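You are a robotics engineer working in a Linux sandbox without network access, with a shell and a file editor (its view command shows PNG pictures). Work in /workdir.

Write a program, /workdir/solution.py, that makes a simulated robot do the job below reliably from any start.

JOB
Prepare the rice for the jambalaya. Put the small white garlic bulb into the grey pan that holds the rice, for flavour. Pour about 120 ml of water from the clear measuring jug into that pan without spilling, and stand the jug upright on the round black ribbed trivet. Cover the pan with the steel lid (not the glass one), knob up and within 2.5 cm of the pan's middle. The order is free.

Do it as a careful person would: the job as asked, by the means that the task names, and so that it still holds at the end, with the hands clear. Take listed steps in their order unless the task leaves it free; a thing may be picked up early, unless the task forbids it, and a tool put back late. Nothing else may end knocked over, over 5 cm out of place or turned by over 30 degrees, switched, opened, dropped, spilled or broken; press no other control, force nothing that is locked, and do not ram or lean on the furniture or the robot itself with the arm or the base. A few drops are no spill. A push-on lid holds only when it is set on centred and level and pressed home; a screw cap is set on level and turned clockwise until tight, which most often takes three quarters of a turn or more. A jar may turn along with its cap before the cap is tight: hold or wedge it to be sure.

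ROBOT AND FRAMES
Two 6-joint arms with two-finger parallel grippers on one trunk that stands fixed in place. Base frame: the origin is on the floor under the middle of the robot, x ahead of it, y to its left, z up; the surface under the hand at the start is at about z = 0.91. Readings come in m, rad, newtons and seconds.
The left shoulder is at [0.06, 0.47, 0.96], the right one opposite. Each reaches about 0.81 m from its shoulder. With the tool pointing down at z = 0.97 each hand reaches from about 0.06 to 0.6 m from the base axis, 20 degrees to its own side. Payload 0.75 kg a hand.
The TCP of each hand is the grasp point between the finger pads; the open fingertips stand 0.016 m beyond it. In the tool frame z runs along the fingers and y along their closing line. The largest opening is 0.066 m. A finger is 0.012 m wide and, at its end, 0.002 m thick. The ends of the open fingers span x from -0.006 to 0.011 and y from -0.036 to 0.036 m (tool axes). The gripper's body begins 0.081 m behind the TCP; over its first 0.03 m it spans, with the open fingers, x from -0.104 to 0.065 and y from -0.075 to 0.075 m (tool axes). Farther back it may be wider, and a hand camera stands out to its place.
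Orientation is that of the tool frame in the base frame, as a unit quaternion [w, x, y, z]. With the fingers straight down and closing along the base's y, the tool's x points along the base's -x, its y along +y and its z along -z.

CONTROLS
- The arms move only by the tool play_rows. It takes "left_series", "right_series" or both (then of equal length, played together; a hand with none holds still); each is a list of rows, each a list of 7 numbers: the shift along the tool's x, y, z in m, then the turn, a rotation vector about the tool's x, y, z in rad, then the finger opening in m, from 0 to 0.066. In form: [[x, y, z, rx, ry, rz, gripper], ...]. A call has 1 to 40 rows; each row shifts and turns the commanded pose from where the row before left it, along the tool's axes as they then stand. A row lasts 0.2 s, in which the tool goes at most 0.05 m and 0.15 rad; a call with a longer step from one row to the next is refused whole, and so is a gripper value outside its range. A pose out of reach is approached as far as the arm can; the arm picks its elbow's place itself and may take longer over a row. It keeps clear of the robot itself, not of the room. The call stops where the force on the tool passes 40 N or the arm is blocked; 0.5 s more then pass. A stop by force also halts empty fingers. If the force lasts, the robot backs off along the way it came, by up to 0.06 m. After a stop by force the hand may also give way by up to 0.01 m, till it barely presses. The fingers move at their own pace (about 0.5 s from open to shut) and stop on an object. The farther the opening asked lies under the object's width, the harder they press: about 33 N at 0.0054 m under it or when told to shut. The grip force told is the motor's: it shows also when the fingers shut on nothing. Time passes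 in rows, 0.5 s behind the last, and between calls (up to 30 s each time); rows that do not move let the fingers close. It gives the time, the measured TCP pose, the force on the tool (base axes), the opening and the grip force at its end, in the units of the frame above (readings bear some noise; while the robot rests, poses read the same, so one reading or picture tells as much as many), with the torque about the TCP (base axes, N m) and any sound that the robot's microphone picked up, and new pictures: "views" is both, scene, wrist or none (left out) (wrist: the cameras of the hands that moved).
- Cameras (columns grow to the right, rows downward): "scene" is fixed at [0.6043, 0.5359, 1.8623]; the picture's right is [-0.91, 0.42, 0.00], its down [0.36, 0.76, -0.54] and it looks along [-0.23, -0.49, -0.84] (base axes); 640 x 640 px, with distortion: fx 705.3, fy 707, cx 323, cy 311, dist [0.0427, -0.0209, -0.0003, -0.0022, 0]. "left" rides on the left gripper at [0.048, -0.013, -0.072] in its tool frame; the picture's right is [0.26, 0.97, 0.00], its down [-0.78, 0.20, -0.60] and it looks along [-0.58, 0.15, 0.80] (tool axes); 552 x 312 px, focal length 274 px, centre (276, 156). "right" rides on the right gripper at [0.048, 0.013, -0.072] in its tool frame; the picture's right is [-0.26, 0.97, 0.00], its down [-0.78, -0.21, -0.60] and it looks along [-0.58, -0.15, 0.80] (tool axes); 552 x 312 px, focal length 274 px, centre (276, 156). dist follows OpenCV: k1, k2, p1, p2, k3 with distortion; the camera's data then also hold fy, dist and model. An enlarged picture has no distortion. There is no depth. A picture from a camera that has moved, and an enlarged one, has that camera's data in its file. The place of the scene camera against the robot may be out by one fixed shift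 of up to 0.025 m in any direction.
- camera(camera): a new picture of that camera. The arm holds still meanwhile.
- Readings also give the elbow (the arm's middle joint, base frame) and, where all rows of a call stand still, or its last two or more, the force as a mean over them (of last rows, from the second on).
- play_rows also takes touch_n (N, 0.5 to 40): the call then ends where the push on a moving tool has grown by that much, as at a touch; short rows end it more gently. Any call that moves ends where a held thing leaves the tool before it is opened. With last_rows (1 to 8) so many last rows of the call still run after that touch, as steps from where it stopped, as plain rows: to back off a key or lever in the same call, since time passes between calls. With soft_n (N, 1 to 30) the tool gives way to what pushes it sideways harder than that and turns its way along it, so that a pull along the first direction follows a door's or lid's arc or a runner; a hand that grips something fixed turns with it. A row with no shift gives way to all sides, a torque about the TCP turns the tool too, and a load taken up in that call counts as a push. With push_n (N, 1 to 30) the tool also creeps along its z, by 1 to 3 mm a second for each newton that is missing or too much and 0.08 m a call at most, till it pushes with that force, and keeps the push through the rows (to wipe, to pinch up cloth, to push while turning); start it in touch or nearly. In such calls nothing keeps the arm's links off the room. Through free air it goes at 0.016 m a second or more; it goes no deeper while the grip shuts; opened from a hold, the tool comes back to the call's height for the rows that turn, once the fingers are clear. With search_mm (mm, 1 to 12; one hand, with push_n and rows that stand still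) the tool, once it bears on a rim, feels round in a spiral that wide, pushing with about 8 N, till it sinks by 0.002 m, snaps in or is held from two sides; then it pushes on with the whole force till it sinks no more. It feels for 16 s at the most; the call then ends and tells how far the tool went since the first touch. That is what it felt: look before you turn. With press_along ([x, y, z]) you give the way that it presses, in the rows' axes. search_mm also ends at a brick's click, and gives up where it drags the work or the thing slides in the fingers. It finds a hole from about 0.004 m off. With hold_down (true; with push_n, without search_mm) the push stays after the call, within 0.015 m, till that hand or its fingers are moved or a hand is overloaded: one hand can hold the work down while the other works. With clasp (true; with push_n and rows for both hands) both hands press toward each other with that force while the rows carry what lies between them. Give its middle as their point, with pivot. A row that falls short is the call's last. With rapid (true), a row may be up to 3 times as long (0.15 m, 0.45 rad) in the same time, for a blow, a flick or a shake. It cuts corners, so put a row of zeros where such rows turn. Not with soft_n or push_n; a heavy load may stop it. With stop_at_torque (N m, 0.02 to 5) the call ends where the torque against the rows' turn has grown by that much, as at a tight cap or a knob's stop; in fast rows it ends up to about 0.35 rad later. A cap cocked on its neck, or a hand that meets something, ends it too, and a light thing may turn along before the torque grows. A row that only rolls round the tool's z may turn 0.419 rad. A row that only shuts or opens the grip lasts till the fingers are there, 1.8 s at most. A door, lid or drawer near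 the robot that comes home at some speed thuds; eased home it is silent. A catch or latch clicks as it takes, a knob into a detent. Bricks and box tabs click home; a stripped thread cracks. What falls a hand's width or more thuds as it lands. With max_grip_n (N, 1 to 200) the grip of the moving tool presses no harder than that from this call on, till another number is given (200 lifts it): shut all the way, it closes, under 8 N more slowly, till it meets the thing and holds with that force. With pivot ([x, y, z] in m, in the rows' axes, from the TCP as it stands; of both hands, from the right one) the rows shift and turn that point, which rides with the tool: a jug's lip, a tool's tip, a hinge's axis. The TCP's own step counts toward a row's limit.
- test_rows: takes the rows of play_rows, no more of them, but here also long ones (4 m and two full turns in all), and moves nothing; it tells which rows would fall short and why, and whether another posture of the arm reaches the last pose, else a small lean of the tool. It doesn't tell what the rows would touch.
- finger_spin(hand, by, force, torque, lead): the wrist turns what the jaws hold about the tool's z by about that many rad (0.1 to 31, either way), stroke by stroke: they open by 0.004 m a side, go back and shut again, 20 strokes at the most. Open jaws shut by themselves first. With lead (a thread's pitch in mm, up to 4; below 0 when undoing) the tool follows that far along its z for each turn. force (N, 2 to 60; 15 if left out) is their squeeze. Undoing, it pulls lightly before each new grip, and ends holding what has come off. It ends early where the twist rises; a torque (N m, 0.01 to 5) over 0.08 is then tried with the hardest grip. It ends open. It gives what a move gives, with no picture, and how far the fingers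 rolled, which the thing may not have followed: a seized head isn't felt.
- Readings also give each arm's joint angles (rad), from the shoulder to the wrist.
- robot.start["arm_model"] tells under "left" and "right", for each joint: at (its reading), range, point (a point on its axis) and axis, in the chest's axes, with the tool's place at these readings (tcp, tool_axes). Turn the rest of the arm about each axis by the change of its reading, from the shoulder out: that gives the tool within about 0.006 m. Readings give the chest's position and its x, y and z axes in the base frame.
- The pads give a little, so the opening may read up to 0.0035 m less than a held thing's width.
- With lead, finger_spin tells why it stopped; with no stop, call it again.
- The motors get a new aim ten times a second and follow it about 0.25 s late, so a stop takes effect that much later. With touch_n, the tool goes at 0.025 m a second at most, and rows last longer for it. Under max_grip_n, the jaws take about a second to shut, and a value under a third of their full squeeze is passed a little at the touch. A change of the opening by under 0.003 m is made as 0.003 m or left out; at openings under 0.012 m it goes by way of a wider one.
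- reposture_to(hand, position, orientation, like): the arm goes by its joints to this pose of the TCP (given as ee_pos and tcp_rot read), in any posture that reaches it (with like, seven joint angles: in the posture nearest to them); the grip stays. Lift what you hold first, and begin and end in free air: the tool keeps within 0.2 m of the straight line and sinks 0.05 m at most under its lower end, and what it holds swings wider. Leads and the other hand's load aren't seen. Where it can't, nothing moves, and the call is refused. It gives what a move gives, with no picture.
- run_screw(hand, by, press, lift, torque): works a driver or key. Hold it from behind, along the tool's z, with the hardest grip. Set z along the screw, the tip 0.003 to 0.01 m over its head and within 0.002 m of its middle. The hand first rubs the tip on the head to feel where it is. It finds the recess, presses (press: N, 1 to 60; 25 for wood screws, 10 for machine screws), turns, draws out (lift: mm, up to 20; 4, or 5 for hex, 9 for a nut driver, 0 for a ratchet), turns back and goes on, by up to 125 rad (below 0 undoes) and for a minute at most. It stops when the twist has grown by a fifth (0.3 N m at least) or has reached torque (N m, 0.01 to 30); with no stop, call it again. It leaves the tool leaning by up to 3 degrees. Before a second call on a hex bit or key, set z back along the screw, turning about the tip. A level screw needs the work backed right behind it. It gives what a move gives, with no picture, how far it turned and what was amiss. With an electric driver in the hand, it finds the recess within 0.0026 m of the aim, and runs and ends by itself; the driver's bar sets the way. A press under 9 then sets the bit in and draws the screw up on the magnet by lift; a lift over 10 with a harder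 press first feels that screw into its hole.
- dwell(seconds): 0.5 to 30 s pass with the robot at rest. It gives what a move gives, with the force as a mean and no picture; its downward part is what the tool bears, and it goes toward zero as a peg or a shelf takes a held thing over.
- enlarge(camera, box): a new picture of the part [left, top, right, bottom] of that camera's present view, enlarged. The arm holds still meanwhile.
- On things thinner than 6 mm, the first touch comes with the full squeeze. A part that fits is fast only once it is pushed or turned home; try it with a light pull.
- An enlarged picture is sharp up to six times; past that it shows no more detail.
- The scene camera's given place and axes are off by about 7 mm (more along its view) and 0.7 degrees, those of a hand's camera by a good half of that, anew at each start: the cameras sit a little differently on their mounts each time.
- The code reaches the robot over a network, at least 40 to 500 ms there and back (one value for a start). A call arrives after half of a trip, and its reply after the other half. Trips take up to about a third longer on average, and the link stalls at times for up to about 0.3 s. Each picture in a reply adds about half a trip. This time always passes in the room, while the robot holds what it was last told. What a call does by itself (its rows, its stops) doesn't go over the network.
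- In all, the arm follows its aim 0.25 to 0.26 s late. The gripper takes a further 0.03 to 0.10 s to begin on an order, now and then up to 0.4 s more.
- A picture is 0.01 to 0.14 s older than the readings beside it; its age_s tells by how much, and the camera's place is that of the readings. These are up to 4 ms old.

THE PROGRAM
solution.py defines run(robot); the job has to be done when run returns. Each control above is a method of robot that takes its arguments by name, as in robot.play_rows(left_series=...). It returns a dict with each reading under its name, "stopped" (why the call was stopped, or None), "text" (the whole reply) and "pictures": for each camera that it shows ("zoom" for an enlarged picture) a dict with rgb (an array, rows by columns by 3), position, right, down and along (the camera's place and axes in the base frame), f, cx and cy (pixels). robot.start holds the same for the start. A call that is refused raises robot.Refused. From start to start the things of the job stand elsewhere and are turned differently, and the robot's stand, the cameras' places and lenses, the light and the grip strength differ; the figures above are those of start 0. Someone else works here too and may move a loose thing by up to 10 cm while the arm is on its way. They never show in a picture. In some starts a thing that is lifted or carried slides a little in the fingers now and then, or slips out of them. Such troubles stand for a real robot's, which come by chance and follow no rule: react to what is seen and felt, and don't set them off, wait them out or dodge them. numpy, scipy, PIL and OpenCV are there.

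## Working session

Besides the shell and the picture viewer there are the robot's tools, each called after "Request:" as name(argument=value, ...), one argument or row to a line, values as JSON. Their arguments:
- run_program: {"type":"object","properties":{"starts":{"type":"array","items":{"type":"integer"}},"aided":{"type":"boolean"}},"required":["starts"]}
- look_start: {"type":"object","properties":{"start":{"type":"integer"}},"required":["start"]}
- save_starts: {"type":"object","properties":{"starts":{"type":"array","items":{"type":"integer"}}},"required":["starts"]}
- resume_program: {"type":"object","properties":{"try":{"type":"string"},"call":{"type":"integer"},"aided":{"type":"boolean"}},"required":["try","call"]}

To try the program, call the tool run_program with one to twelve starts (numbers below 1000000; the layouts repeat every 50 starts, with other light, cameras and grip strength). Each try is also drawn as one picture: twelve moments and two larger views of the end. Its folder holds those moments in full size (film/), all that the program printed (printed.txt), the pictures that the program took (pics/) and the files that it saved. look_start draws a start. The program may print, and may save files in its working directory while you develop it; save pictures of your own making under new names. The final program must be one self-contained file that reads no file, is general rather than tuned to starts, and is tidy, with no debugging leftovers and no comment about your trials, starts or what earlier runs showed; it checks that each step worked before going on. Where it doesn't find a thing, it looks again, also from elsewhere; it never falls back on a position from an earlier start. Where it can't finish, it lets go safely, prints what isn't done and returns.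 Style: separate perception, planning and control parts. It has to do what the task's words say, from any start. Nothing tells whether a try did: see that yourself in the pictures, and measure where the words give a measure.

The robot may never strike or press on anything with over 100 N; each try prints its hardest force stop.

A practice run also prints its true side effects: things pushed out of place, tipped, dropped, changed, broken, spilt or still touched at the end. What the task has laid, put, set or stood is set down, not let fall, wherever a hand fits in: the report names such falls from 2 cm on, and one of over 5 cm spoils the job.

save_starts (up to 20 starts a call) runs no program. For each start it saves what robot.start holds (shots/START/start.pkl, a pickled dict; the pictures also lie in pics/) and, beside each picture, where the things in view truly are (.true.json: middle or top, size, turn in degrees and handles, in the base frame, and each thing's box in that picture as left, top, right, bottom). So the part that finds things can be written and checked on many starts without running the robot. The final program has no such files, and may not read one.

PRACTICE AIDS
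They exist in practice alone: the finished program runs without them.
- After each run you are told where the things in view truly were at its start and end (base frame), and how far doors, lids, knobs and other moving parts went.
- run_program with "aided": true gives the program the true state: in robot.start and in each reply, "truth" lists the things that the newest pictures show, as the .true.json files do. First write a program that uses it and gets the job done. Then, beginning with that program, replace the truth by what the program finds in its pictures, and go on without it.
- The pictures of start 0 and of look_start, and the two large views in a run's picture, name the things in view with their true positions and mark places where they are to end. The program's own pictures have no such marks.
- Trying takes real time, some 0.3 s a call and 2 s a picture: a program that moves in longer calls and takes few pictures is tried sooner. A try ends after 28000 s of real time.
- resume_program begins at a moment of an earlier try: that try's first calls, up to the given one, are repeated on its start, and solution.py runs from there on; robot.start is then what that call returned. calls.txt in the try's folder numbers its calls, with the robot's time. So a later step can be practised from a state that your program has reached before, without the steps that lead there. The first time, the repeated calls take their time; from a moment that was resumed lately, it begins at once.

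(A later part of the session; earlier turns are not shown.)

```bash
cd /workdir && cat src/p5_plan.py
```

```text
# ======================================================================================
# Planning: kinematics, clearance and the choice of poses
# ======================================================================================

UPPER_ARM, FOREARM, HAND_LENGTH, ELBOW_BEND = 0.3059, 0.3, 0.1997, 0.1965
JOINT_LOW = np.array([-2.96, -1.815, 0.035, -2.96, -1.83, -2.96])
JOINT_HIGH = np.array([2.96, 1.22, 3.1, 2.96, 2.199, 2.96])
UTMOST_REACH, FULL_REACH = 0.597, 0.601  # from shoulder to wrist; beyond the first, the arm is hard to steer
EASY_REACH = {"left": 0.582, "right": 0.545}  # the right arm has the jug to bear
PAN_SPANS = {0.55: 0.0, 0.57: 0.4, 0.585: 0.7, UTMOST_REACH: 0.7}  # reaches into the pan, and what each costs
TRAVEL_HEIGHT = COUNTER + 0.22  # of an empty hand
CARRY_HEIGHT = COUNTER + PAN_HEIGHT + 0.04  # of the underside of a carried thing
FULLY_OPEN = 0.066
WRIST_GIVE = rad(35)  # under the jug, for each metre of lever
HOVER = 0.04  # the height from which a thing is lowered
PAD = np.array([0.003, 0.0, 0.0])  # the middle between the finger pads, in the tool frame
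AWKWARD = 3.0  # a plan that costs more is worth a detour
WATER_WANTED, TRIAL_POUR = 120, 65
LAST_NOD = rad(9)  # the end of the jug's tilt, in which the water runs
SIDE_SIGN = {"left": 1, "right": -1}


def shoulder_of(side):
    return np.array([0.06, 0.47 * SIDE_SIGN[side], 0.96])


def tool_axes(heading, lean):
    """Fingers that close level, swung from straight down toward a heading."""
    return yawed(heading) @ np.diag([-1.0, 1.0, -1.0]) @ turn([0, -lean, 0])


def gripping(point, heading, lean, beyond=0.0):
    """The tool pose that has its pads on a point, or some way beyond it."""
    axes = tool_axes(heading, lean)
    return Pose(point - axes @ PAD, axes).advanced(beyond)


def parking_pose(side):
    return Pose(np.array([0.23, 0.58 * SIDE_SIGN[side], COUNTER + 0.27]), tool_axes(0.0, 0.0))


def joint_angles(side, places, axes):
    """Joint angles for many tool poses, with the wrist bent forward, and the wrist's place from the shoulder."""
    wrist = places - axes[:, :, 2] * HAND_LENGTH - shoulder_of(side)
    span = np.clip(np.linalg.norm(wrist, axis=1), 0.05, UPPER_ARM + FOREARM - 1e-6)
    swing = np.arctan2(wrist[:, 1], wrist[:, 0])
    lift = (np.arctan2(np.hypot(wrist[:, 0], wrist[:, 1]), wrist[:, 2]) - ELBOW_BEND
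            - np.arccos((UPPER_ARM ** 2 + span ** 2 - FOREARM ** 2) / (2 * UPPER_ARM * span)))
    elbow = np.pi + ELBOW_BEND - np.arccos((UPPER_ARM ** 2 + FOREARM ** 2 - span ** 2) / (2 * UPPER_ARM * FOREARM))
    rest = Rotation.from_euler("ZY", np.column_stack([swing, lift + elbow])).inv().as_matrix() @ axes
    roll, spin = np.arctan2(rest[:, 1, 2], rest[:, 0, 2]), np.arctan2(rest[:, 2, 1], -rest[:, 2, 0])
    pitch, mirror = np.arccos(np.clip(rest[:, 2, 2], -1, 1)), -SIDE_SIGN[side]
    return np.column_stack([mirror * swing, lift, elbow, mirror * roll, pitch, mirror * spin]), wrist


def joints_of(side, poses):
    return joint_angles(side, np.array([pose.at for pose in poses]), np.array([pose.axes for pose in poses]))[0]


def wrist_reach(lift, elbow):
    """How far the wrist lies out from the shoulder and above it."""
    upper, fore = lift + ELBOW_BEND, lift + elbow
    return UPPER_ARM * np.sin(upper) + FOREARM * np.sin(fore), UPPER_ARM * np.cos(upper) + FOREARM * np.cos(fore)


def with_arm_at(side, pose, lift, elbow):
    """A tool pose shifted so that shoulder and elbow stand at these angles."""
    out, up = wrist_reach(lift, elbow)
    swing = bearing(pose.advanced(-HAND_LENGTH).at - shoulder_of(side))
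    return Pose(shoulder_of(side) + out * level_direction(swing) + up * UP, pose.axes).advanced(HAND_LENGTH)


def leant(pose, wrist, shoulder, span):
    """A tool pose leant about the fingers' closing line, so that its wrist lies at a span from the shoulder."""
    along, out = unit(pose.at - wrist), pose.at - shoulder
    ahead, aside = along @ out, np.cross(pose.axes[:, 1], along) @ out
    needed = (out @ out + HAND_LENGTH ** 2 - span ** 2) / (2 * HAND_LENGTH * np.hypot(ahead, aside))
    angle = np.arctan2(aside, ahead) - np.sign(aside) * np.arccos(np.clip(needed, -1, 1))
    return pose.turned(turn(angle * pose.axes[:, 1]), pose.at)


def within_reach(side, pose):
    """A tool pose leant as far as it takes to keep the wrist within the utmost reach."""
    wrist, shoulder = pose.advanced(-HAND_LENGTH).at, shoulder_of(side)
    return leant(pose, wrist, shoulder, UTMOST_REACH) if np.linalg.norm(wrist - shoulder) > UTMOST_REACH else pose


def tool_poses(side, joints):
    """The tool poses for many sets of joint angles, with the elbow kept from straightening out."""
    mirror = -SIDE_SIGN[side]
    swing, lift, elbow, roll, pitch, spin = np.multiply(joints, [mirror, 1, 1, mirror, 1, mirror]).T
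    excess = np.maximum(ELBOW_BEND + 0.1 - elbow, 0)
    lift, elbow = lift - excess / 2, elbow + excess
    out, up = wrist_reach(lift, elbow)
    axes = (Rotation.from_euler("ZY", np.column_stack([swing, lift + elbow]))
            * Rotation.from_euler("ZYZ", np.column_stack([roll, pitch, spin]))).as_matrix()
    wrist = np.column_stack([out * np.cos(swing), out * np.sin(swing), up]) + shoulder_of(side)
    return [Pose(at, each).advanced(HAND_LENGTH) for at, each in zip(wrist, axes)]


def in_steps(route, distance, angle):
    """Places and axes along a route of poses, no farther apart than a distance and an angle."""
    places, axes = [route[0].at[None]], [route[0].axes[None]]
    for a, b in zip(route, route[1:]):
        swing = rotvec_of(b.axes @ a.axes.T)
        count = int(max(np.linalg.norm(b.at - a.at) / distance, np.linalg.norm(swing) / angle)) + 1
        shares = np.arange(1, count + 1)[:, None] / count
        places.append(a.at + shares * (b.at - a.at))
        axes.append(Rotation.from_rotvec(shares * swing).as_matrix() @ a.axes)
    return np.concatenate(places), np.concatenate(axes)


def penalty(value, fine, fatal):
    """Nothing while a value is fine, up to 1 as it nears the fatal one, and infinite beyond."""
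    share = (value - fine) / (fatal - fine)
    return np.inf if share > 1 else max(share, 0.0) ** 2


@lru_cache(maxsize=None)
def hand_points(opening):
    """Points along all edges of the hand's blocks."""
    edges = []
    for front, back in hand_blocks(opening):
        edges += [*zip(front, back), *zip(front, np.roll(front, 1, axis=0)), *zip(back, np.roll(back, 1, axis=0))]
    return np.concatenate([line(a, b, int(np.linalg.norm(b - a) / 0.012) + 2) for a, b in edges])


def clearance(points, obstacles):
    """The least distance from some points to upright cylinders and tubes on the counter."""
    least = np.inf
    for obstacle in obstacles:
        radial = np.hypot(points[..., 0] - obstacle.x, points[..., 1] - obstacle.y)
        beside = np.maximum(radial - obstacle.radius, obstacle.hollow - radial)
        above = points[..., 2] - COUNTER - obstacle.top
        gaps = np.hypot(np.maximum(beside, 0), np.maximum(above, 0)) + np.minimum(np.maximum(beside, above), 0)
        least = min(least, gaps.min())
    return least


@dataclass(frozen=True)
class Grip:
    """A way to hold a thing."""
    shape: Shape
    opening: float  # of the fingers when they are clear of it
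    thinnest: float  # the least width of a hold; the jug's wall is too thin to be felt


AROUND_GARLIC, BY_KNOB = Grip(GARLIC, FULLY_OPEN, 0.03), Grip(LID, FULLY_OPEN, 0.015)
BY_HANDLE, BY_RIM = Grip(JUG, 0.031, 0.003), Grip(JUG, 0.036, -np.inf)


@dataclass
class Load:
    """A thing in the fingers."""
    grip: Grip
    held_at: np.ndarray  # the TCP in the thing's frame
    axes: np.ndarray  # the thing's axes in the tool frame

    @classmethod
    def taken(cls, grip, thing, tool):
        """The jug turns in the grip till its handle lies flat on the pads, and its weight bends the wrist."""
        if grip is BY_HANDLE:
            thing = thing.turned(yawed(wrapped(2 * (bearing(tool.axes[:, 1]) - thing.yaw)) / 2), tool.at)
        if grip.shape is JUG:
            thing = thing.turned(turn(WRIST_GIVE * np.cross(UP, thing.at - tool.advanced(-0.1).at)), tool.at)
        return cls(grip, thing.inverse()(tool.at), tool.axes.T @ thing.axes)

    @property
    def shape(self):
        return self.grip.shape

    @property
    def opening(self):
        return self.grip.opening

    @property
    def in_tool(self):
        return Pose(-self.axes @ self.held_at, self.axes)

    def tool_for(self, thing):
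        return thing @ self.in_tool.inverse()


@dataclass
class Plan:
    cost: float
    route: list  # tool poses; the last is the goal
    grip: Grip = None  # that is to be taken at the goal


def cheapest(plans):
    return min(plans, key=lambda plan: plan.cost)


def pouring_pose(pan, heading, tilt):
    """The jug, tilted about its lip, which comes in over the pan as the jug's belly lifts."""
    degrees = np.degrees(tilt)
    back = np.interp(degrees, [0, 25, 45], [0.125, 0.08, 0.025])
    height = np.interp(degrees, [0, 25, 42, 60], [0.135, 0.125, 0.092, 0.065])
    axes = yawed(heading) @ turn([0, -tilt, 0])
    return Pose(pan.at + back * level_direction(heading) + UP * (PAN_HEIGHT + height) - axes @ JUG_LIP, axes)


def water_kept(tilt):
    """How much water the jug can hold at a tilt."""
    heights = np.linspace(JUG_FLOOR, JUG_HEIGHT, 200)
    radii = 0.0474 + 0.07 * heights
    chord = np.clip((-0.064 + (JUG_HEIGHT - heights) / np.tan(tilt)) / radii, -1, 1)
    areas = radii ** 2 * (np.arcsin(chord) + chord * np.sqrt(1 - chord ** 2) + np.pi / 2)
    return 1e6 * areas.mean() * (JUG_HEIGHT - JUG_FLOOR)


@lru_cache(maxsize=None)
def tilt_keeping(volume):
    tilts = rad(np.arange(85.0, 15.0, -0.5))
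    return np.interp(volume, [water_kept(tilt) for tilt in tilts], tilts)


class Dosing:
    """Chooses the tilt for each round of pouring from what the rounds before it have given."""

    def __init__(self, volume):
        self.at_first, self.rounds = volume, 0
        self.start_over(volume)

    def start_over(self, volume):
        """Forget what was learnt about the tilt, as that holds for one grip only."""
        self.volume, self.last_tilt, self.tilt_error = volume, None, None

    @property
    def missing(self):
        return WATER_WANTED - (self.at_first - self.volume)

    @property
    def enough(self):
        """A few millilitres may be missing, and a few more after many rounds."""
        return self.missing < 6 + self.rounds / 2

    def note(self, volume, tilt):
        """Enter what the jug holds after a round that went to this tilt."""
        error = tilt_keeping(volume) - tilt
        if self.volume - volume > 12:
            self.tilt_error = error
        elif self.tilt_error is not None:
            self.tilt_error = min(self.tilt_error, error)
        self.volume, self.last_tilt, self.rounds = volume, tilt, self.rounds + 1

    def next_tilt(self):
        if self.tilt_error is not None:
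            return tilt_keeping(self.volume - self.missing) - self.tilt_error
        if self.last_tilt:
            return self.last_tilt + rad(2.5) * min(self.missing / TRIAL_POUR, 1)
        return tilt_keeping(self.volume - min(self.missing, TRIAL_POUR)) - rad(1)


class Planner:
    """Chooses routes for one arm among the things as they now stand."""

    def __init__(self, side, offset, twist, world, eye):
        self.side, self.offset, self.twist, self.world, self.eye = side, offset, twist, world, eye
        self.shoulder, self.easy_reach = shoulder_of(side) + offset, EASY_REACH[side]

    def strain(self, places, axes):
        joints, wrist = joint_angles(self.side, places - self.offset, axes @ self.twist.T)
        jumps = np.abs(np.diff(joints, axis=0, prepend=joints[:1]))
        span = np.linalg.norm(wrist, axis=1).max()
        stretch = penalty(span, self.easy_reach, FULL_REACH) * 100 * (FULL_REACH - self.easy_reach)
        return (stretch + 0.3 * penalty(span, 0.5, FULL_REACH)
                + penalty(np.hypot(wrist[:, 0], wrist[:, 1]).min(), 0.18, 0.11)
                + penalty(np.minimum(joints - JOINT_LOW, JOINT_HIGH - joints).min(), 0.3, 0.05)
                + 2 * penalty(joints[:, 4].min(), 0.5, 0.15) + penalty(jumps.max(), 0.5, 1.0) + 0.015 * jumps.sum())

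    def cost(self, route, opening, load=None, besides=None, room=0.035):
        """How awkward a route is for the arm, and how close it takes hand and load to other things."""
        places, axes = in_steps(route, 0.025, 0.12)
        cost = self.strain(places, axes)
        if cost == np.inf:
            return cost
        points = hand_points(opening)
        if load:
            points = np.concatenate([points, load.in_tool(load.shape.hull)])
        points = (points @ axes.transpose(0, 2, 1) + places[:, None]).astype(np.float32)
        obstacles = self.world.obstacles(besides=load.shape if load else besides)
        lowest = points[:, :len(hand_points(opening)), 2].min() - COUNTER
        return cost + 2 * penalty(clearance(points, obstacles), room, 0.002) + penalty(lowest, 0.008, 0.0)

    def heading_to(self, place):
        return bearing(place - self.shoulder)

    def wrist_of(self, pose):
        return pose(-HAND_LENGTH * self.twist[2])

    def overreach(self, pose):
        """How much too far out the wrist lies for an easy reach."""
        wrist = self.wrist_of(pose) - self.shoulder
        return max(np.hypot(wrist[0], wrist[1]) - np.sqrt(max(self.easy_reach ** 2 - wrist[2] ** 2, 0.04)), 0.0)

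    def raised(self, pose, rise):
        """A pose lifted, and drawn toward the shoulder as far as an easy reach needs."""
        pose = pose.shifted(UP * max(rise, 0.0))
        return pose.shifted(-self.overreach(pose) * level_direction(self.heading_to(self.wrist_of(pose))))

    def between(self, a, b):
        """Poses on the way from one to another that keep within an easy reach."""
        return [self.raised(a.towards(b, share), 0.0) for share in (0.25, 0.5, 0.75)]

    def reaching(self, point, heading, span):
        """The most upright tool pose at a point that has the wrist within a span of the shoulder."""
        pose = gripping(point, heading, 0.0)
        wrist = self.wrist_of(pose)
        return leant(pose, wrist, self.shoulder, min(span, np.linalg.norm(wrist - self.shoulder)))

    def viewpoint(self, point, mount):
        """A pose from which the hand's camera looks down at a point."""
        axes = tool_axes(self.heading_to(point), rad(6))
        pose = Pose(point - axes @ (mount.at + 0.29 * mount.axes[:, 2]), axes)
        return self.raised(pose, TRAVEL_HEIGHT - pose.at[2])

    def travel(self, start, goal):
        """A route for the empty hand, over everything; it may turn the hand first or last."""
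        up, over = (self.raised(pose, TRAVEL_HEIGHT - pose.at[2]) for pose in (start, goal))
        halfway = (up.at + over.at) / 2
        turns = [tool_axes(self.heading_to(halfway) + swing, rad(35)) for swing in rad([-60, 0, 60])]
        vias = [self.between(up, over)] + [[self.raised(Pose(halfway, axes), 0)] for axes in turns]
        routes = [[start, up, *via, over, goal] for via in vias]
        return cheapest(Plan(self.cost(route[1:], FULLY_OPEN, room=0.02), route) for route in routes)

    def lift(self, tool, load):
        rise = CARRY_HEIGHT - (tool @ load.in_tool)(load.shape.hull)[:, 2].min()
        return [tool, tool.shifted(UP * np.clip(rise, 0, 0.015)), self.raised(tool, rise)]

    def carry(self, start, goal, load):
        """A route with a load, which first goes up over the other things.

        A hand that is nearly level may dip on the way, so that the wrist never straightens out.
        """
        *rising, up = self.lift(start, load)
        over = self.lift(goal, load)[-1]
        vias = self.between(up, over)
        routes = [[up, *vias, over, goal], [up, goal]]
        if load.grip is BY_HANDLE:
            dip = Pose(np.zeros(3), turn([0, rad(16), 0]))
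            routes.append([up, *(self.raised(via @ dip, 0.01) for via in vias), over, goal])
        return cheapest(Plan(self.cost(route, load.opening, load), rising + route) for route in routes)

    def grasp_cost(self, grip, thing, approach):
        """The cost of the way in and of the lift, with the load that it gives."""
        load = Load.taken(grip, thing, approach[-1])
        cost = self.cost(approach, grip.opening, besides=grip.shape)
        return cost + self.cost(self.lift(approach[-1], load)[1:], grip.opening, load), load

    def best_grasp(self, start, grip, approaches, afterwards):
        """Of several (cost, approach) pairs, the one that best suits the way there and what follows."""
        rated = []
        for bias, approach in approaches:
            cost, load = self.grasp_cost(grip, self.world[grip.shape], approach)
            rated.append((bias + cost, approach, load))
        best = Plan(np.inf, [])
        for cost, approach, load in sorted(rated, key=lambda each: each[0]):
            if cost >= best.cost:
                break
            way = self.travel(start, approach[0])
            if cost + way.cost < best.cost:
                later = afterwards(self.lift(approach[-1], load)[-1], load)
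                best = cheapest([best, Plan(cost + way.cost + later, way.route[:-1] + approach, grip)])
        return best

    def approaches_from_above(self, point, leans, beyond):
        for lean in rad(leans):
            for swing in rad([0, -20, 20, -40, 40, -65, 65]):
                grasp = gripping(point, self.heading_to(point) + swing, lean, beyond(lean))
                yield 0.3 * lean + 0.1 * abs(swing), [grasp.advanced(-0.11), grasp.advanced(-0.04), grasp]

    @staticmethod
    def approaches_to_handle(jug, swings=(6, 11, 16), leans=(57, 63, 69, 76, 83)):
        """The fingers swoop in from the side, to close on the flat faces of the handle."""
        point = jug(handle_middle(0.096))
        for side, swing, lean in product((1, -1), rad(swings), rad(leans)):
            heading = jug.yaw + side * (np.pi / 2 + swing)
            grasp = gripping(point, heading, lean, 0.006)
            yield (abs(lean - rad(67)) + 3 * abs(swing - rad(11)),
                   [gripping(point, heading, lean - rad(28), -0.125), grasp.advanced(-0.045), grasp])

    @staticmethod
    def approaches_to_rim(jug):
        """The fingers come down astride the jug's wall, clear of spout and handle."""
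        for angle, side, lean in product(rad([55, 90, 125, -55, -90, -125]), (1, -1), rad([4, 25, 45])):
            outward = level_direction(jug.yaw + angle)
            point = jug.at + 0.058 * outward + UP * (JUG_HEIGHT - 0.018)
            grasp = gripping(point, bearing(outward) + side * np.pi / 2, lean)
            grasp = grasp.turned(turn(0.067 * np.cross(UP, outward)), point)
            yield lean, [grasp.shifted(UP * 0.075), grasp.shifted(UP * 0.045), grasp]

    def garlic_grasp(self, start):
        """The very fingertips take the garlic, so as to get it deep into the pan."""
        waist = self.world[GARLIC](UP * GARLIC_WAIST)
        approaches = self.approaches_from_above(waist, [10, 25, 40, 55], lambda lean: -0.007)
        return self.best_grasp(start, AROUND_GARLIC, approaches, lambda tool, load: 0.0)

    def lid_grasp(self, start):
        """The fingers take the knob as deep as the lid's dome lets them."""
        knob, leans = self.world[LID](UP * KNOB_UNDERSIDE), [15, 25, 35, 43, 50, 56, 62, 68]
        approaches = self.approaches_from_above(knob, leans, lambda lean: 0.007 * np.sin(lean) ** 2)
        return self.best_grasp(start, BY_KNOB, approaches,
                               lambda tool, load: self.set_down(tool, load, self.world.lid_seat).cost)

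    def cost_of_watering(self, tool, load):
        pour = self.pour(tool, load)
        return pour.cost + self.set_down(pour.route[-1], load, self.world.jug_seat).cost

    def jug_grasp(self, start):
        """By the handle; or, if that is hard to get at, first by the rim, to stand the jug in a handier way."""
        jug = self.world[JUG]
        plan = self.best_grasp(start, BY_HANDLE, self.approaches_to_handle(jug), self.cost_of_watering)
        if plan.cost < AWKWARD:
            return plan
        stands = self.handy_stands(jug.at)
        by_rim = self.best_grasp(start, BY_RIM, self.approaches_to_rim(jug),
                                 lambda tool, load: 1.5 + self.restand(tool, load, stands).cost)
        return cheapest([plan, by_rim])

    def handy_stands(self, place):
        """Ways for the jug to stand, no nearer to the counter's edge than a place, and the cost of going on."""
        shifts = [np.zeros(3)] + [0.06 * level_direction(angle) for angle in rad([-90, -45, 0, 45, 90])]
        jugs = [Pose(place + shift, yawed(heading)) for shift, heading in product(shifts, rad(np.arange(0, 360, 20)))]
        jugs = [jug for jug in jugs if clearance(jug(JUG.hull), self.world.obstacles(besides=JUG)) > 0.03]
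        stands = []
        for lean in (63, 83):
            rated = [(*self.grasp_cost(BY_HANDLE, jug, approach), jug, approach[-1])
                     for jug in jugs for _, approach in self.approaches_to_handle(jug, [11], [lean])]
            rated = [(cost + 3 * level_distance(jug.at, place), load, jug, tool)
                     for cost, load, jug, tool in rated if cost < np.inf]
            stands += [(cost + self.cost_of_watering(self.lift(tool, load)[-1], load), jug)
                       for cost, load, jug, tool in sorted(rated, key=lambda each: each[0])[:10]]
        return stands

    def restand(self, start, load, stands):
        """The route that turns the jug, just above the counter, to the handiest of some stands."""
        held, plans = start @ load.in_tool, [Plan(np.inf, [start])]
        for cost, stand in stands:
            hover = stand.shifted(UP * HOVER)
            route = [start] + [load.tool_for(held.towards(hover, share)) for share in np.linspace(0.2, 1, 5)]
            cost += self.cost(route, load.opening, load) + self.cost_of_leaving(route[-1], load)
            plans.append(Plan(cost, route))
        return cheapest(plans)

    def deepest_in_pan(self, resting, heading, span):
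        """The lowest pose over a point in the pan at which the hand, even if a little off, misses the rim."""
        play = np.array([[-0.004], [0.0], [0.004]]) * level_direction(heading)
        obstacles = self.world.obstacles(besides=GARLIC)
        for height in np.arange(0.0, PAN_HEIGHT, 0.003):
            pose = self.reaching(resting + UP * height, heading, span)
            if clearance(pose(hand_points(FULLY_OPEN)) + play[:, None], obstacles) > 0:
                break
        return pose

    def into_pan(self, start, load):
        """The route over the pan, and down to the lowest place that the hand can take the garlic to.

        The elbow stays as it is on the way down. The hand goes deeper when the arm is stretched,
        and, if it has to lean far, when it is rolled over by half a turn.
        """
        pan, up, plans = self.world[PAN], self.lift(start, load), []
        floor = pan.at + UP * (PAN_FLOOR + load.held_at[2])
        for swing, (span, bias), aside in product(rad([0, 25, -25, 171, -171, 162, -162]), PAN_SPANS.items(),
                                                  np.arange(-0.024, 0.025, 0.008)):
            heading = self.heading_to(pan.at) + swing
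            shift = aside * level_direction(heading)
            bottom = self.deepest_in_pan(floor + shift, heading, span)
            entry = self.reaching(pan.at + shift + UP * (PAN_HEIGHT + 0.07), heading,
                                  np.linalg.norm(self.wrist_of(bottom) - self.shoulder))
            cost = bias + 5 * abs(aside) + 0.25 * start.gap_to(entry)[1] + ((bottom.at[2] - floor[2]) / 0.012) ** 3
            plans.append(Plan(cost, [*up, *self.between(up[-1], entry), entry, bottom]))
        best = Plan(np.inf, [])
        for plan in sorted(plans, key=lambda plan: plan.cost):
            if plan.cost < best.cost:
                best = cheapest([best, Plan(plan.cost + self.cost(plan.route[2:-1], FULLY_OPEN, load), plan.route)])
        return best

    def peek_at_pan(self, entry, mount):
        """A pose near the entry from which the hand's camera looks down at the rim all round the garlic, or None."""
        sight = entry.axes @ mount.axes[:, 2]
        if sight[2] > -0.88:
            return None
        return self.raised(Pose(self.world[PAN](UP * PAN_HEIGHT) + sight * 0.06 / sight[2], entry.axes), 0)

    def hidden_share(self, tool, thing, shape):
        """How much of a held thing the hand hides from the scene camera."""
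        rays = thing(shape.hull) - self.eye
        hand = tool(hand_points(BY_HANDLE.opening)) - self.eye
        along = rays @ hand.T / np.linalg.norm(rays, axis=1)[:, None]
        aside = (hand ** 2).sum(axis=1) - along ** 2
        return ((aside < 0.018 ** 2) & (along < np.linalg.norm(rays, axis=1)[:, None])).any(axis=1).mean()

    def nodded(self, tool, load, heading, tilt):
        """The tool pose that gives the jug a tilt while the wrist stays where it is."""
        pose = load.tool_for(pouring_pose(self.world[PAN], heading, tilt))
        return pose.shifted(self.wrist_of(tool) - self.wrist_of(pose))

    def tipping(self, load, heading, tilt):
        """Tool poses from the upright jug to where a last nod of the wrist alone brings it to a tilt."""
        poses = []
        for share in np.linspace(0, 1, 5):
            ahead = load.tool_for(pouring_pose(self.world[PAN], heading, share * tilt - share * LAST_NOD / 3))
            poses.append(self.nodded(ahead, load, heading, share * (tilt - LAST_NOD)))
        return poses

    def pour(self, start, load):
        """The route to the place beside the pan from which the jug is best tipped."""
        plans, tilt = [], tilt_keeping((self.world.water or 300) - WATER_WANTED) + rad(3)
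        for heading in rad(np.arange(0, 360, 12)):
            sweep = self.tipping(load, heading, tilt)
            cost = self.cost(sweep + [self.nodded(sweep[-1], load, heading, tilt)], load.opening, load, room=0.012)
            if cost < np.inf:
                way, jug = self.carry(start, sweep[0], load), sweep[0] @ load.in_tool
                plans.append(Plan(cost + way.cost + self.hidden_share(sweep[0], jug, JUG), way.route))
        return cheapest(plans + [Plan(np.inf, [start])])

    def cost_of_leaving(self, hover, load):
        """The cost of lowering a load from a hovering pose and drawing the hand back."""
        down = hover.shifted(-UP * HOVER)
        return self.cost([hover, down, down.advanced(-0.07)], load.opening, besides=load.shape, room=0.025)

    def set_down(self, start, load, seat):
        """The route to a pose just over a seat, with the thing turned so that the hand can leave."""
        plans = [Plan(np.inf, [start])]
        for heading in rad(np.arange(0, 360, 12)):
            hover = load.tool_for(Pose(seat + UP * HOVER, yawed(heading)))
            cost = self.cost_of_leaving(hover, load)
            if cost < np.inf:
                way = self.carry(start, hover, load)
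                plans.append(Plan(cost + way.cost, way.route))
        return cheapest(plans)
```

```bash
cd /workdir && cat src/p6_arm.py; cat dev/wrap.py dev/farlid.py dev/relid.py; cat /tmp/lf2.py
```

```text
# ======================================================================================
# Control: one arm
# ======================================================================================

ROW_TIME, MOST_ROWS, ROW_SHIFT, ROW_TURN = 0.2, 40, 0.048, 0.145
BRISK, STEADY, GENTLE = (0.16, 0.6), (0.1, 0.45), (0.035, 0.2)  # speeds of shift and of turn
# How far the joints trail their commands, turning backward and forward, and how a full jug adds to it.
FRICTION = np.array([[0.0, -0.036, -0.008, -0.003, -0.011, 0.0], [0.0, 0.0, 0.009, 0.005, 0.002, 0.0]])
AT_EASE = 0.4 * FRICTION.sum(axis=0)  # leads with which the arm neither lifts nor presses
JUG_SAG = np.array([0.0, -0.015, -0.007, 0.0, 0.0, 0.0])
NUDGE = np.array([0.002, 0.008, 0.004, 0.003, 0.003, 0.003])  # what a joint that sticks is given more
# With the elbow straighter than this, shoulder and elbow must not work against each other,
# or their friction adds up to what reads as a hard push.
STRETCHED, STRETCHED_WITH_JUG, WELL_BENT = 0.95, 1.3, 1.5


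def eased(route, speed):
    """One pose for each row along a route, with a soft start and a soft end."""
    places, axes = in_steps(route, speed[0] * ROW_TIME / 4, speed[1] * ROW_TIME / 4)
    index, last, poses = 0, len(places) - 1, []
    while index < last:
        index += min(4, len(poses) + 1, max((last - index + 1) // 2, 1))
        poses.append(Pose(places[index], axes[index]))
    return poses


def strokes(side, route, stretched, sway):
    """A route cut into strokes in which shoulder and elbow of a stretched arm take turns.

    The hand rises first and sinks afterwards, so it strays upward only, by a sway of the elbow at most.
    """
    done, ahead = [[route[0]]], list(route[1:])
    while ahead:
        a, b = done[-1][-1], ahead[0]
        begin, end = joints_of(side, [a, b])[:, 1:3]
        rise, sink = np.maximum([begin - end, end - begin], 0) @ [2, 1]
        tight = min(begin[1], end[1]) < stretched
        if tight and (min(rise, sink) > sway or a.gap_to(b)[0] > 0.06):
            ahead.insert(0, a.towards(b, 0.5))
        elif tight and min(rise, sink) > 0.004:
            top = with_arm_at(side, a.towards(b, rise / (rise + sink)), *np.minimum(begin, end))
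            done[-1].append(top)
            done += [[top, b], [ahead.pop(0)]]
        else:
            done[-1].append(ahead.pop(0))
    return [stroke for stroke in done if len(stroke) > 1]


class Leads:
    """How far each joint's command has to be ahead of it; every move teaches this anew."""

    def __init__(self):
        self.edges, self.stretched = FRICTION.copy(), STRETCHED

    def bear_jug(self):
        self.edges, self.stretched = self.edges + JUG_SAG, max(self.stretched, STRETCHED_WITH_JUG)

    @staticmethod
    def weights(joints):
        """The shoulder's friction grows with the reach that it bears."""
        return np.array([1, max(wrist_reach(joints[1], joints[2])[0], 0.25) / 0.45, 1, 1, 1, 1])

    def along(self, path, lead):
        """Commands for a path of joint angles, which begins with this lead, and the way each joint turns last.

        Shoulder and elbow of a stretched arm lean the same way, and change sides together in a short halt.
        """
        turning, leaning, slack, commands = np.zeros(6), np.zeros(6), path[0], []
        for before, joints in zip(path, path[1:]):
            beyond = joints - slack - np.clip(joints - slack, -0.0015, 0.0015)
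            leaned, slack = leaning, slack + beyond
            turning, leaning = (np.where(beyond == 0, last, np.sign(beyond)) for last in (turning, leaning))
            tight = joints[2] < self.stretched and beyond[1:3].any()
            if tight:
                leaning[1:3] = np.sign(beyond[1:3] @ [2, 1])
            share = 0.5 + leaning * np.where(leaning == turning, 0.5, 0.37)
            wanted = (self.edges[0] + share * (self.edges[1] - self.edges[0])) * self.weights(joints)
            change = (wanted - lead) * np.abs(leaning)
            if tight and (leaning != leaned)[1:3].any() and np.abs(change[1:3]).max() > 0.01:
                commands += [before + lead + change / 2, before + lead + change]
                lead = lead + change
            else:
                lead = lead + np.clip(change, -0.03, 0.03)
            commands.append(joints + lead)
        return np.array(commands), turning

    def learn(self, path, turning, reached):
        """With the wrist nearly straight, roll and spin do the same, and only their sum tells anything."""
        error = wrapped(path[-1] - reached)
        doubtful = error[3] / (1 + (np.sin(reached[4]) / 0.3) ** 2)
        error = wrapped(error + doubtful * np.array([0, 0, 0, -1, 0, np.cos(reached[4])]))
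        stuck = (np.abs(reached - path[0]) < 0.002) & (error * turning > 0.003)
        change = (0.8 * error + stuck * turning * NUDGE) / self.weights(reached)
        self.edges = np.clip(self.edges + change * [turning < 0, turning > 0], FRICTION - 0.045, FRICTION + 0.03)


class Arm:
    """Moves one hand by poses in the world.

    The motors' reading is off from the true pose by an offset and a twist, which sightings
    correct. The reading in turn trails the command, which the leads make up for.
    """

    def __init__(self, robot, side):
        self.robot, self.side = robot, side
        self.read(robot.start)
        self.command, self.opening, self.leads = self.reading, FULLY_OPEN, Leads()
        self.offset, self.twist, self.may_lean = np.zeros(3), np.eye(3), False
        self.load, self.grip_width, self.offset_when_empty = None, 0.0, self.offset
        picture = robot.start["pictures"][side]
        self.reported_mount = self.reading.inverse() @ View.reported_camera(picture)
        self.mount = camera_mount(picture, self.reading, self.width)

    def read(self, reply):
        w, x, y, z = reply[f"{self.side}_tcp_rot"]
        self.reading = Pose(np.array(reply[f"{self.side}_ee_pos"]), Rotation.from_quat([x, y, z, w]).as_matrix())
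        self.width = reply[f"{self.side}_gripper_width"]
        self.elbow = np.array(reply[f"{self.side}_elbow"])

    @property
    def tool(self):
        return Pose(self.reading.at + self.offset, self.reading.axes @ self.twist)

    @property
    def held(self):
        return self.tool @ self.load.in_tool

    def correct_to(self, tool):
        self.offset, self.twist = tool.at - self.reading.at, self.reading.axes.T @ tool.axes

    def correct_by_load(self, seen):
        """Correct the arm and the hold by the pose in which the held thing is seen."""
        drop = (self.tool.at - seen(self.load.held_at))[2]
        self.load.held_at = self.load.held_at + UP * max(drop - 0.01, 0.0)
        self.correct_to(Pose(seen(self.load.held_at), self.tool.axes))
        self.load.axes = self.tool.axes.T @ seen.axes

    @property
    def joints(self):
        return joints_of(self.side, [self.reading])[0]

    def blocks(self):
        """Corners of the convex parts of arm and hand; the last four are the fingers'."""
        cube = 0.03 * np.array([[x, y, z] for x in (-1, 1) for y in (-1, 1) for z in (-1, 1)])
        joints = [self.tool.advanced(-HAND_LENGTH).at, self.elbow + self.offset, shoulder_of(self.side) + self.offset]
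        return ([np.concatenate([a + cube, b + cube]) for a, b in zip(joints, joints[1:])]
                + [self.tool(block.reshape(-1, 3)) for block in hand_blocks(self.width)])

    def view(self):
        """A new picture from the hand's camera, without the fingers and what they hold."""
        picture = self.robot.camera(camera=self.side)["pictures"][self.side]
        self.reading = View.reported_camera(picture) @ self.reported_mount.inverse()
        view = View(picture, self.tool @ self.mount)
        for side in (1, -1):
            view.hide(self.tool(np.concatenate([finger_corners(self.width, side, z) for z in (0.016, -0.045, -0.07)])))
        if self.load:
            view.hide(self.held(self.load.shape.hull))
        return view

    def rows_for(self, commands):
        rows = []
        for before, after in zip([self.command] + commands, commands):
            distance, angle = before.gap_to(after)
            count = int(max(distance / ROW_SHIFT, angle / ROW_TURN)) + 1
            for part in range(count):
                begin, end = (before.towards(after, share / count) for share in (part, part + 1))
                step = begin.inverse() @ end
                rows.append(([*step.at.tolist(), *rotvec_of(step.axes).tolist(), self.opening], end))
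        return rows

    def play(self, commands):
        """Send rows through these commanded poses; gives the reason if they were cut short."""
        rows = self.rows_for(commands)
        for first in range(0, len(rows), MOST_ROWS):
            series, ends = zip(*rows[first:first + MOST_ROWS])
            reply = self.robot.play_rows(**{f"{self.side}_series": list(series)})
            self.read(reply)
            short = re.search(r"out of reach.*?row (\d+)", reply["text"])
            reset = reply["stopped"] or "is now the measured" in reply["text"]
            self.command = self.reading if reset else ends[int(short[1]) - 1 if short else -1]
            hitch = reply["stopped"] or ((short or reset) and "out of reach")
            if self.load and self.width < min(0.4 * self.grip_width, self.load.grip.thinnest):
                raise Setback(f"the {self.forget_load().shape.name} slipped out of the fingers")
            if hitch:
                return hitch
        return None

    def follow(self, readings, learn):
        commanded, present, *ahead = joints_of(self.side, [self.command, self.reading] + readings)
        path = [present, *np.clip(ahead, JOINT_LOW + 0.04, JOINT_HIGH - 0.04)]
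        commands, turning = self.leads.along(path, commanded - present)
        hitch = self.play(tool_poses(self.side, commands))
        if learn and not hitch:
            self.leads.learn(path, turning, self.joints)
        return hitch

    def hold_with(self, leads):
        """Stay in place, with leads that set no joint going."""
        self.play(tool_poses(self.side, [self.joints + leads * Leads.weights(self.joints)]) * 2)

    @contextmanager
    def leaning_freely(self):
        """Meanwhile only the TCP follows the routes, and the hand leans as it must to keep the elbow still."""
        self.may_lean = True
        try:
            yield
        finally:
            self.may_lean = False

    def paced(self, route, speed):
        """One pose for each row along a route that begins with the present reading."""
        if not self.may_lean:
            return [pose for stroke in strokes(self.side, route, self.leads.stretched, 0.9 * speed[0])
                    for pose in eased(stroke, speed)]
        shoulder = shoulder_of(self.side)
        span = np.linalg.norm(self.reading.advanced(-HAND_LENGTH).at - shoulder)
        return [leant(pose, pose.advanced(-HAND_LENGTH).at, shoulder, span) for pose in eased(route, speed)]

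    def move(self, route, speed, rest=1, learn=True):
        """Go along a route. A stop that the friction of a stretched arm may have set off is no reason to give up."""
        route = [within_reach(self.side, Pose(pose.at - self.offset, pose.axes @ self.twist.T)) for pose in route]
        for _ in range(4):
            route = [self.reading] + route
            readings = self.paced(route, speed)
            hitch = self.follow(readings + readings[-1:] * max(rest, 3 - len(readings)), learn)
            if not hitch:
                return
            if self.joints[2] > WELL_BENT:
                break
            self.leads.stretched = max(self.leads.stretched, self.joints[2] + 0.15)
            self.hold_with(self.leads.edges.mean(axis=0))
            poses = eased(route, speed)
            gaps = [distance + 0.1 * angle for distance, angle in map(self.reading.gap_to, poses)]
            route = poses[int(np.argmin(gaps)) + 2:-1:3] + poses[-1:]
        raise Setback(f"the {self.side} arm did not get through: {hitch}")

    def settle(self, goal, tolerance):
        for _ in range(3):
            distance, angle = self.tool.gap_to(goal)
            if distance < tolerance and (self.may_lean or angle < 10 * tolerance):
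                return
            self.move([goal], GENTLE)

    def go(self, route, speed, tolerance):
        self.move(route, speed)
        self.settle(route[-1], tolerance)
        distance, angle = self.tool.gap_to(route[-1])
        if distance > 0.02 + tolerance or angle > rad(9):
            raise Setback(f"the {self.side} hand did not get where it was sent")

    def sink(self, goal, farthest):
        """Go down to a goal, and on till the hand stays behind; then rest on what stops it. Tells if anything did."""
        self.move([goal.shifted(UP * 0.018)], (0.045, 0.25), learn=False)
        free = self.tool.at[2] - goal.at[2] - 0.018
        for depth in np.arange(0.004, farthest, 0.007):
            self.move([goal.shifted(-UP * depth)], (0.02, 0.2), learn=False)
            if level_distance(self.tool.at, goal.at) > 0.025 or self.tool.gap_to(goal)[1] > rad(9):
                raise Setback(f"the {self.side} hand strayed on its way down")
            if self.tool.at[2] - goal.at[2] + depth - free > 0.005:
                self.hold_with(AT_EASE)
                return True
        return False

    def lower(self, goal):
        if not self.sink(goal, 0.04):
            raise Setback(f"nothing bears the {self.load.shape.name}")

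    def slide(self, shift):
        """Shift the load a little on what bears it, and follow it if it sinks."""
        self.move([self.tool.shifted(shift - UP * 0.004)], (0.02, 0.2), rest=2, learn=False)
        self.hold_with(AT_EASE)

    def set_fingers(self, opening):
        self.opening = opening
        self.play([self.command])

    def grip(self, load):
        self.set_fingers(0.0)
        if self.width < load.grip.thinnest:
            raise Setback(f"the fingers missed the {load.shape.name}")
        self.load, self.grip_width, self.offset_when_empty = load, self.width, self.offset

    def forget_load(self):
        load, self.load, self.offset, self.leads = self.load, None, self.offset_when_empty, Leads()
        self.opening = load.opening
        return load

    def release(self):
        self.forget_load()
        self.play([self.command])
        self.play([self.command] * 2)


# ---------------- development wrapper
import pickle, time, traceback
np.set_printoptions(precision=4, suppress=True, linewidth=200)
_TN={'pan':'rice pan','steel lid':'steel lid','trivet':'trivet','garlic':'garlic bulb','jug':'measuring jug'}
class _Rec:
    def __init__(s,robot): s.robot=robot; s.start=robot.start; s.Refused=robot.Refused; s.n=0; s.calls=[]; s.fits=[]; s.T={}; s.t=0; s.note(robot.start); s.f=open('log.txt','w')
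    def note(s,r):
        seen=set()
        for t in r.get('truth',[]):
            if 'centre' in t and t['name'] not in seen: s.T[t['name']]=t; seen.add(t['name'])
        s.t=r.get('time_s',s.t)
    def log(s,*a): print(f'[{s.n} {s.t:.0f}s]',*a,file=s.f,flush=True)
    def __getattr__(s,name):
        def f(**kw):
            t0=time.time(); r=getattr(s.robot,name)(**kw); s.n+=1; s.note(r); s.calls.append((s.n,name,kw,dict(r),time.time()-t0))
            extra=[l for l in r['text'].split('\n') if not l.startswith(('left_','right_','time_s','chest','left joints','right joints','stops so far','taken')) and 'of its own' not in l]
            if extra: s.log(name,extra)
            return r
        return f
def _true(name):
    t=_R.T.get(_TN[name])
    if t is None: return None
    c=np.array(t['centre'],float); c[2]=t['foot_top_z'][0]; a=rad(t['yaw'])
    if name=='jug': c=c-0.013*level_direction(a)
    return Pose(c,yawed(a)),t['tilt']
_mm=lambda v:np.round(np.asarray(v)*1000).astype(int).tolist()
def _note(view,shape,guess,s,least,who,t0,args=None):
    _R.fits.append(dict(n=_R.n,who=who,shape=[k for k in('JUG','JUG_BODY','PAN','LID','TRIVET','GARLIC') if globals()[k] is shape][0],cam=(view.camera.at,view.camera.axes),usable=view.usable>0,guess=(guess.at,guess.axes),args=args,pose=s and (s.pose.at,s.pose.axes),merit=s and s.merit,truth=_R.T.get(_TN[shape.name])))
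    if s is None: _R.log(who,shape.name,'NONE'); return None
    tr=_true(shape.name); h=UP*shape.height/2
    _R.log(who,shape.name,f'sup {s.support:.2f}/{s.snugness:.2f}/{s.shown:.2f}{"" if s.beats(least) else " REJECTED"} shift',_mm(s.pose(h)-guess(h)),'turn',np.degrees(rotvec_of(s.pose.axes@guess.axes.T)).round(1),f'tilt {np.degrees(s.pose.tilt):.1f}',(f'true {_mm(s.pose.at-tr[0].at)} t{tr[1]}'+(f' y{np.degrees(wrapped(s.pose.yaw-tr[0].yaw)):.0f}' if shape is JUG else '')) if tr and who!='home_in' else '')
_locate=locate
def locate(view,shape,guess,across,vertical,tilt,least=0.45,swing=np.pi):
    who=traceback.extract_stack(limit=2)[0].name
    if who=='locate': return _locate(view,shape,guess,across,vertical,tilt,least)
    t0=time.time(); s=_locate(view,shape,guess,across,vertical,tilt,least,swing)
    _note(view,shape,guess,s or _locate(view,shape,guess,across,vertical,tilt,-1.0,swing),least if s else 2,who,t0,(across,vertical,tilt,least,swing))
    return s
_refine=refine
def refine(view,shape,pose,*a,**k):
    s=_refine(view,shape,pose,*a,**k)
    if traceback.extract_stack(limit=2)[0].name=='drift': _note(view,shape,pose,s,shape.least_support,'drift',0)
    return s
_register=register
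def register(view,things,tcp,angle):
    s=_register(view,things,tcp,angle)
    _R.fits.append(dict(n=_R.n,who='register',shape=None,cam=(view.camera.at,view.camera.axes),usable=view.usable>0,things={k:(things[globals()[k]].at,things[globals()[k]].axes) for k in('JUG','PAN','LID','TRIVET','GARLIC') if globals()[k] in things},tcp=tcp,angle=angle,pose=s and (s.pose.at,s.pose.axes),merit=s and s.merit))
    _R.log('register',s and f'sup {s.support:.2f}/{s.shown:.2f} tcp {_mm(s.pose.inverse()(tcp)-tcp)} turn {np.degrees(rotvec_of(s.pose.axes.T)).round(1)}')
    return s
_sf=sight_fingers
def sight_fingers(view,tool,opening,across):
    P=_sf(view,tool,opening,across)
    _R.fits.append(dict(n=_R.n,who='fingers',shape=None,cam=(view.camera.at,view.camera.axes),usable=view.usable>0,guess=(tool.at,tool.axes),opening=opening,pose=P and (P.at,P.axes),merit=None))
    _R.log('fingers',P and f'in tool {_mm(tool.inverse()(P.at))} turn {np.degrees(rotvec_of(tool.axes.T@P.axes)).round(1)}'); return P
_gs=garlic_shows_in
def garlic_shows_in(view,pan):
    r=_gs(view,pan); _R.log('garlic shows',r); return r
_wi=water_in
def water_in(view,jug,**k):
    r=_wi(view,jug,**k)
    if 'step' not in k: _R.log('water %.1f keeps at %.2f'%(r,np.degrees(tilt_keeping(r))))
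    return r
def _traced(cls,name,after):
    f=getattr(cls,name)
    def g(self,*a,**k):
        try: r=f(self,*a,**k)
        except Exception as e: _R.log(name,'raised',repr(e)); raise
        _R.log(name,after(self,a,r)); return r
    setattr(cls,name,g)
_traced(Arm,'settle',lambda s,a,r:f'{s.side} left {_mm(a[0].at-s.tool.at)} {np.degrees(s.tool.gap_to(a[0])[1]):.1f}deg q2 {_mm(s.leads.edges[:,1])} offset {_mm(s.offset)} twist {np.degrees(rotvec_of(s.twist)).round(1)}')
_traced(Arm,'grip',lambda s,a,r:f'{a[0].shape.name} rim={a[0].grip is BY_RIM} width {s.width} truth {_R.T.get(_TN[a[0].shape.name],{}).get("centre")}')
_traced(Arm,'sink',lambda s,a,r:f'left {_mm(a[0].at-s.tool.at)} truth {_R.T.get(_TN[s.load.shape.name],{}).get("centre")}')
_traced(Arm,'release',lambda s,a,r:f'width {s.width} tool {s.tool.at}')
_traced(Job,'tip',lambda s,a,r:f'aimed {np.degrees(a[1]):.2f} reached {np.degrees((r@s.right.load.in_tool).tilt):.2f}')
_ro=Job.route_of
def _route_of(plan,purpose):
    g=plan.route[-1] if plan.route else None
    _R.log('plan',purpose,f'{plan.cost:.2f}',g and f'{g.at} heading {np.degrees(wrapped(bearing(g.axes[:,1])-np.pi/2)):.0f} lean {np.degrees(np.arccos(-g.axes[2,2])):.0f}'); return _ro(plan,purpose)
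Job.route_of=staticmethod(_route_of)
_print=print
def print(*a,**k):
    _print(*a,**k)
    if 'file' not in k: _R.log('PRINT',*a)
_run=run
def run(robot):
    global _R
    _R=_Rec(robot)
    try: (_MAIN if '_MAIN' in globals() else _run)(_R)
    except Exception: print(traceback.format_exc())
    finally: pickle.dump((_R.start,_R.calls,_R.fits),open('calls.pkl','wb'))
def _MAIN(robot):
    job=Job(robot); job.attempt(job.survey)
    sd=job.set_down; n=[0]
    def off(arm,seat,support=None):
        n[0]+=1
        if n[0]==1: seat=seat+0.027*unit((seat-shoulder_of('left'))*[1,1,0])+UP*0.006; support=None
        sd(arm,seat,support)
    job.set_down=off
    job.attempt(job.cover_pan); print('lid done')
def _MAIN(robot):
    job=Job(robot); job.attempt(job.survey)
    sd=job.set_down; n=[0]
    def off(arm,seat,support=None):
        n[0]+=1
        if n[0]==1: seat=seat+0.027*level_direction(100*job.world[PAN].at[0])+UP*0.006; support=None
        sd(arm,seat,support)
    job.set_down=off
    job.attempt(job.cover_pan); print('lid done')
import sys; A=sys.argv[1:]; sys.argv=['x']
exec(open('/workdir/dev/lidfit.py').read())
for run,C,f,pan,off in cases(A):
    if f['who']!='sight_held': continue
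    g=Pose(*f['guess']); t=f['truth']; o=f"{run} {f['n']:3d} t{t['tilt']:2d} z{1000*(t['centre'][2]-1.035):3.0f} g {np.round(1000*(g(UP*0.027)-off-t['centre'])).astype(int)}"
    y=tool_of([c for c in C[1] if c[0]<f['n'] and 'left_tcp_rot' in c[3]][-1][3],'left').axes[:,1]
    for mask in (0,1):
        v=fitview(C,f); t0=time.time()
        if mask:
            for r in (PAN_MOUTH,PAN_FLANGE): hide_line(v,pan(circle(r,PAN_HEIGHT)),5)
        S=[locate(v,LID,g.turned(turn(sw*y),g(UP*KNOB_UNDERSIDE)),0.022,0.016,0.035) for sw in rad([0,-4,4,-8,8,-12,12,-16,16,-21,21])]
        S=list(filter(None,S))
        s=best_of(S,0.45)
        if not s: o+=' | none'; continue
        for s in (s,max(S,key=lambda s:s.snugness*min(s.shown,0.6)**0.3)):
          e=s.pose(UP*0.027)-off-t['centre']
          o+=f" | {s.snugness:.2f}/{s.shown:.2f} t{np.degrees(s.pose.tilt):4.1f} e{1000*np.linalg.norm(e):3.0f}"
    print(o,f'{time.time()-t0:.1f}s',flush=True)
```

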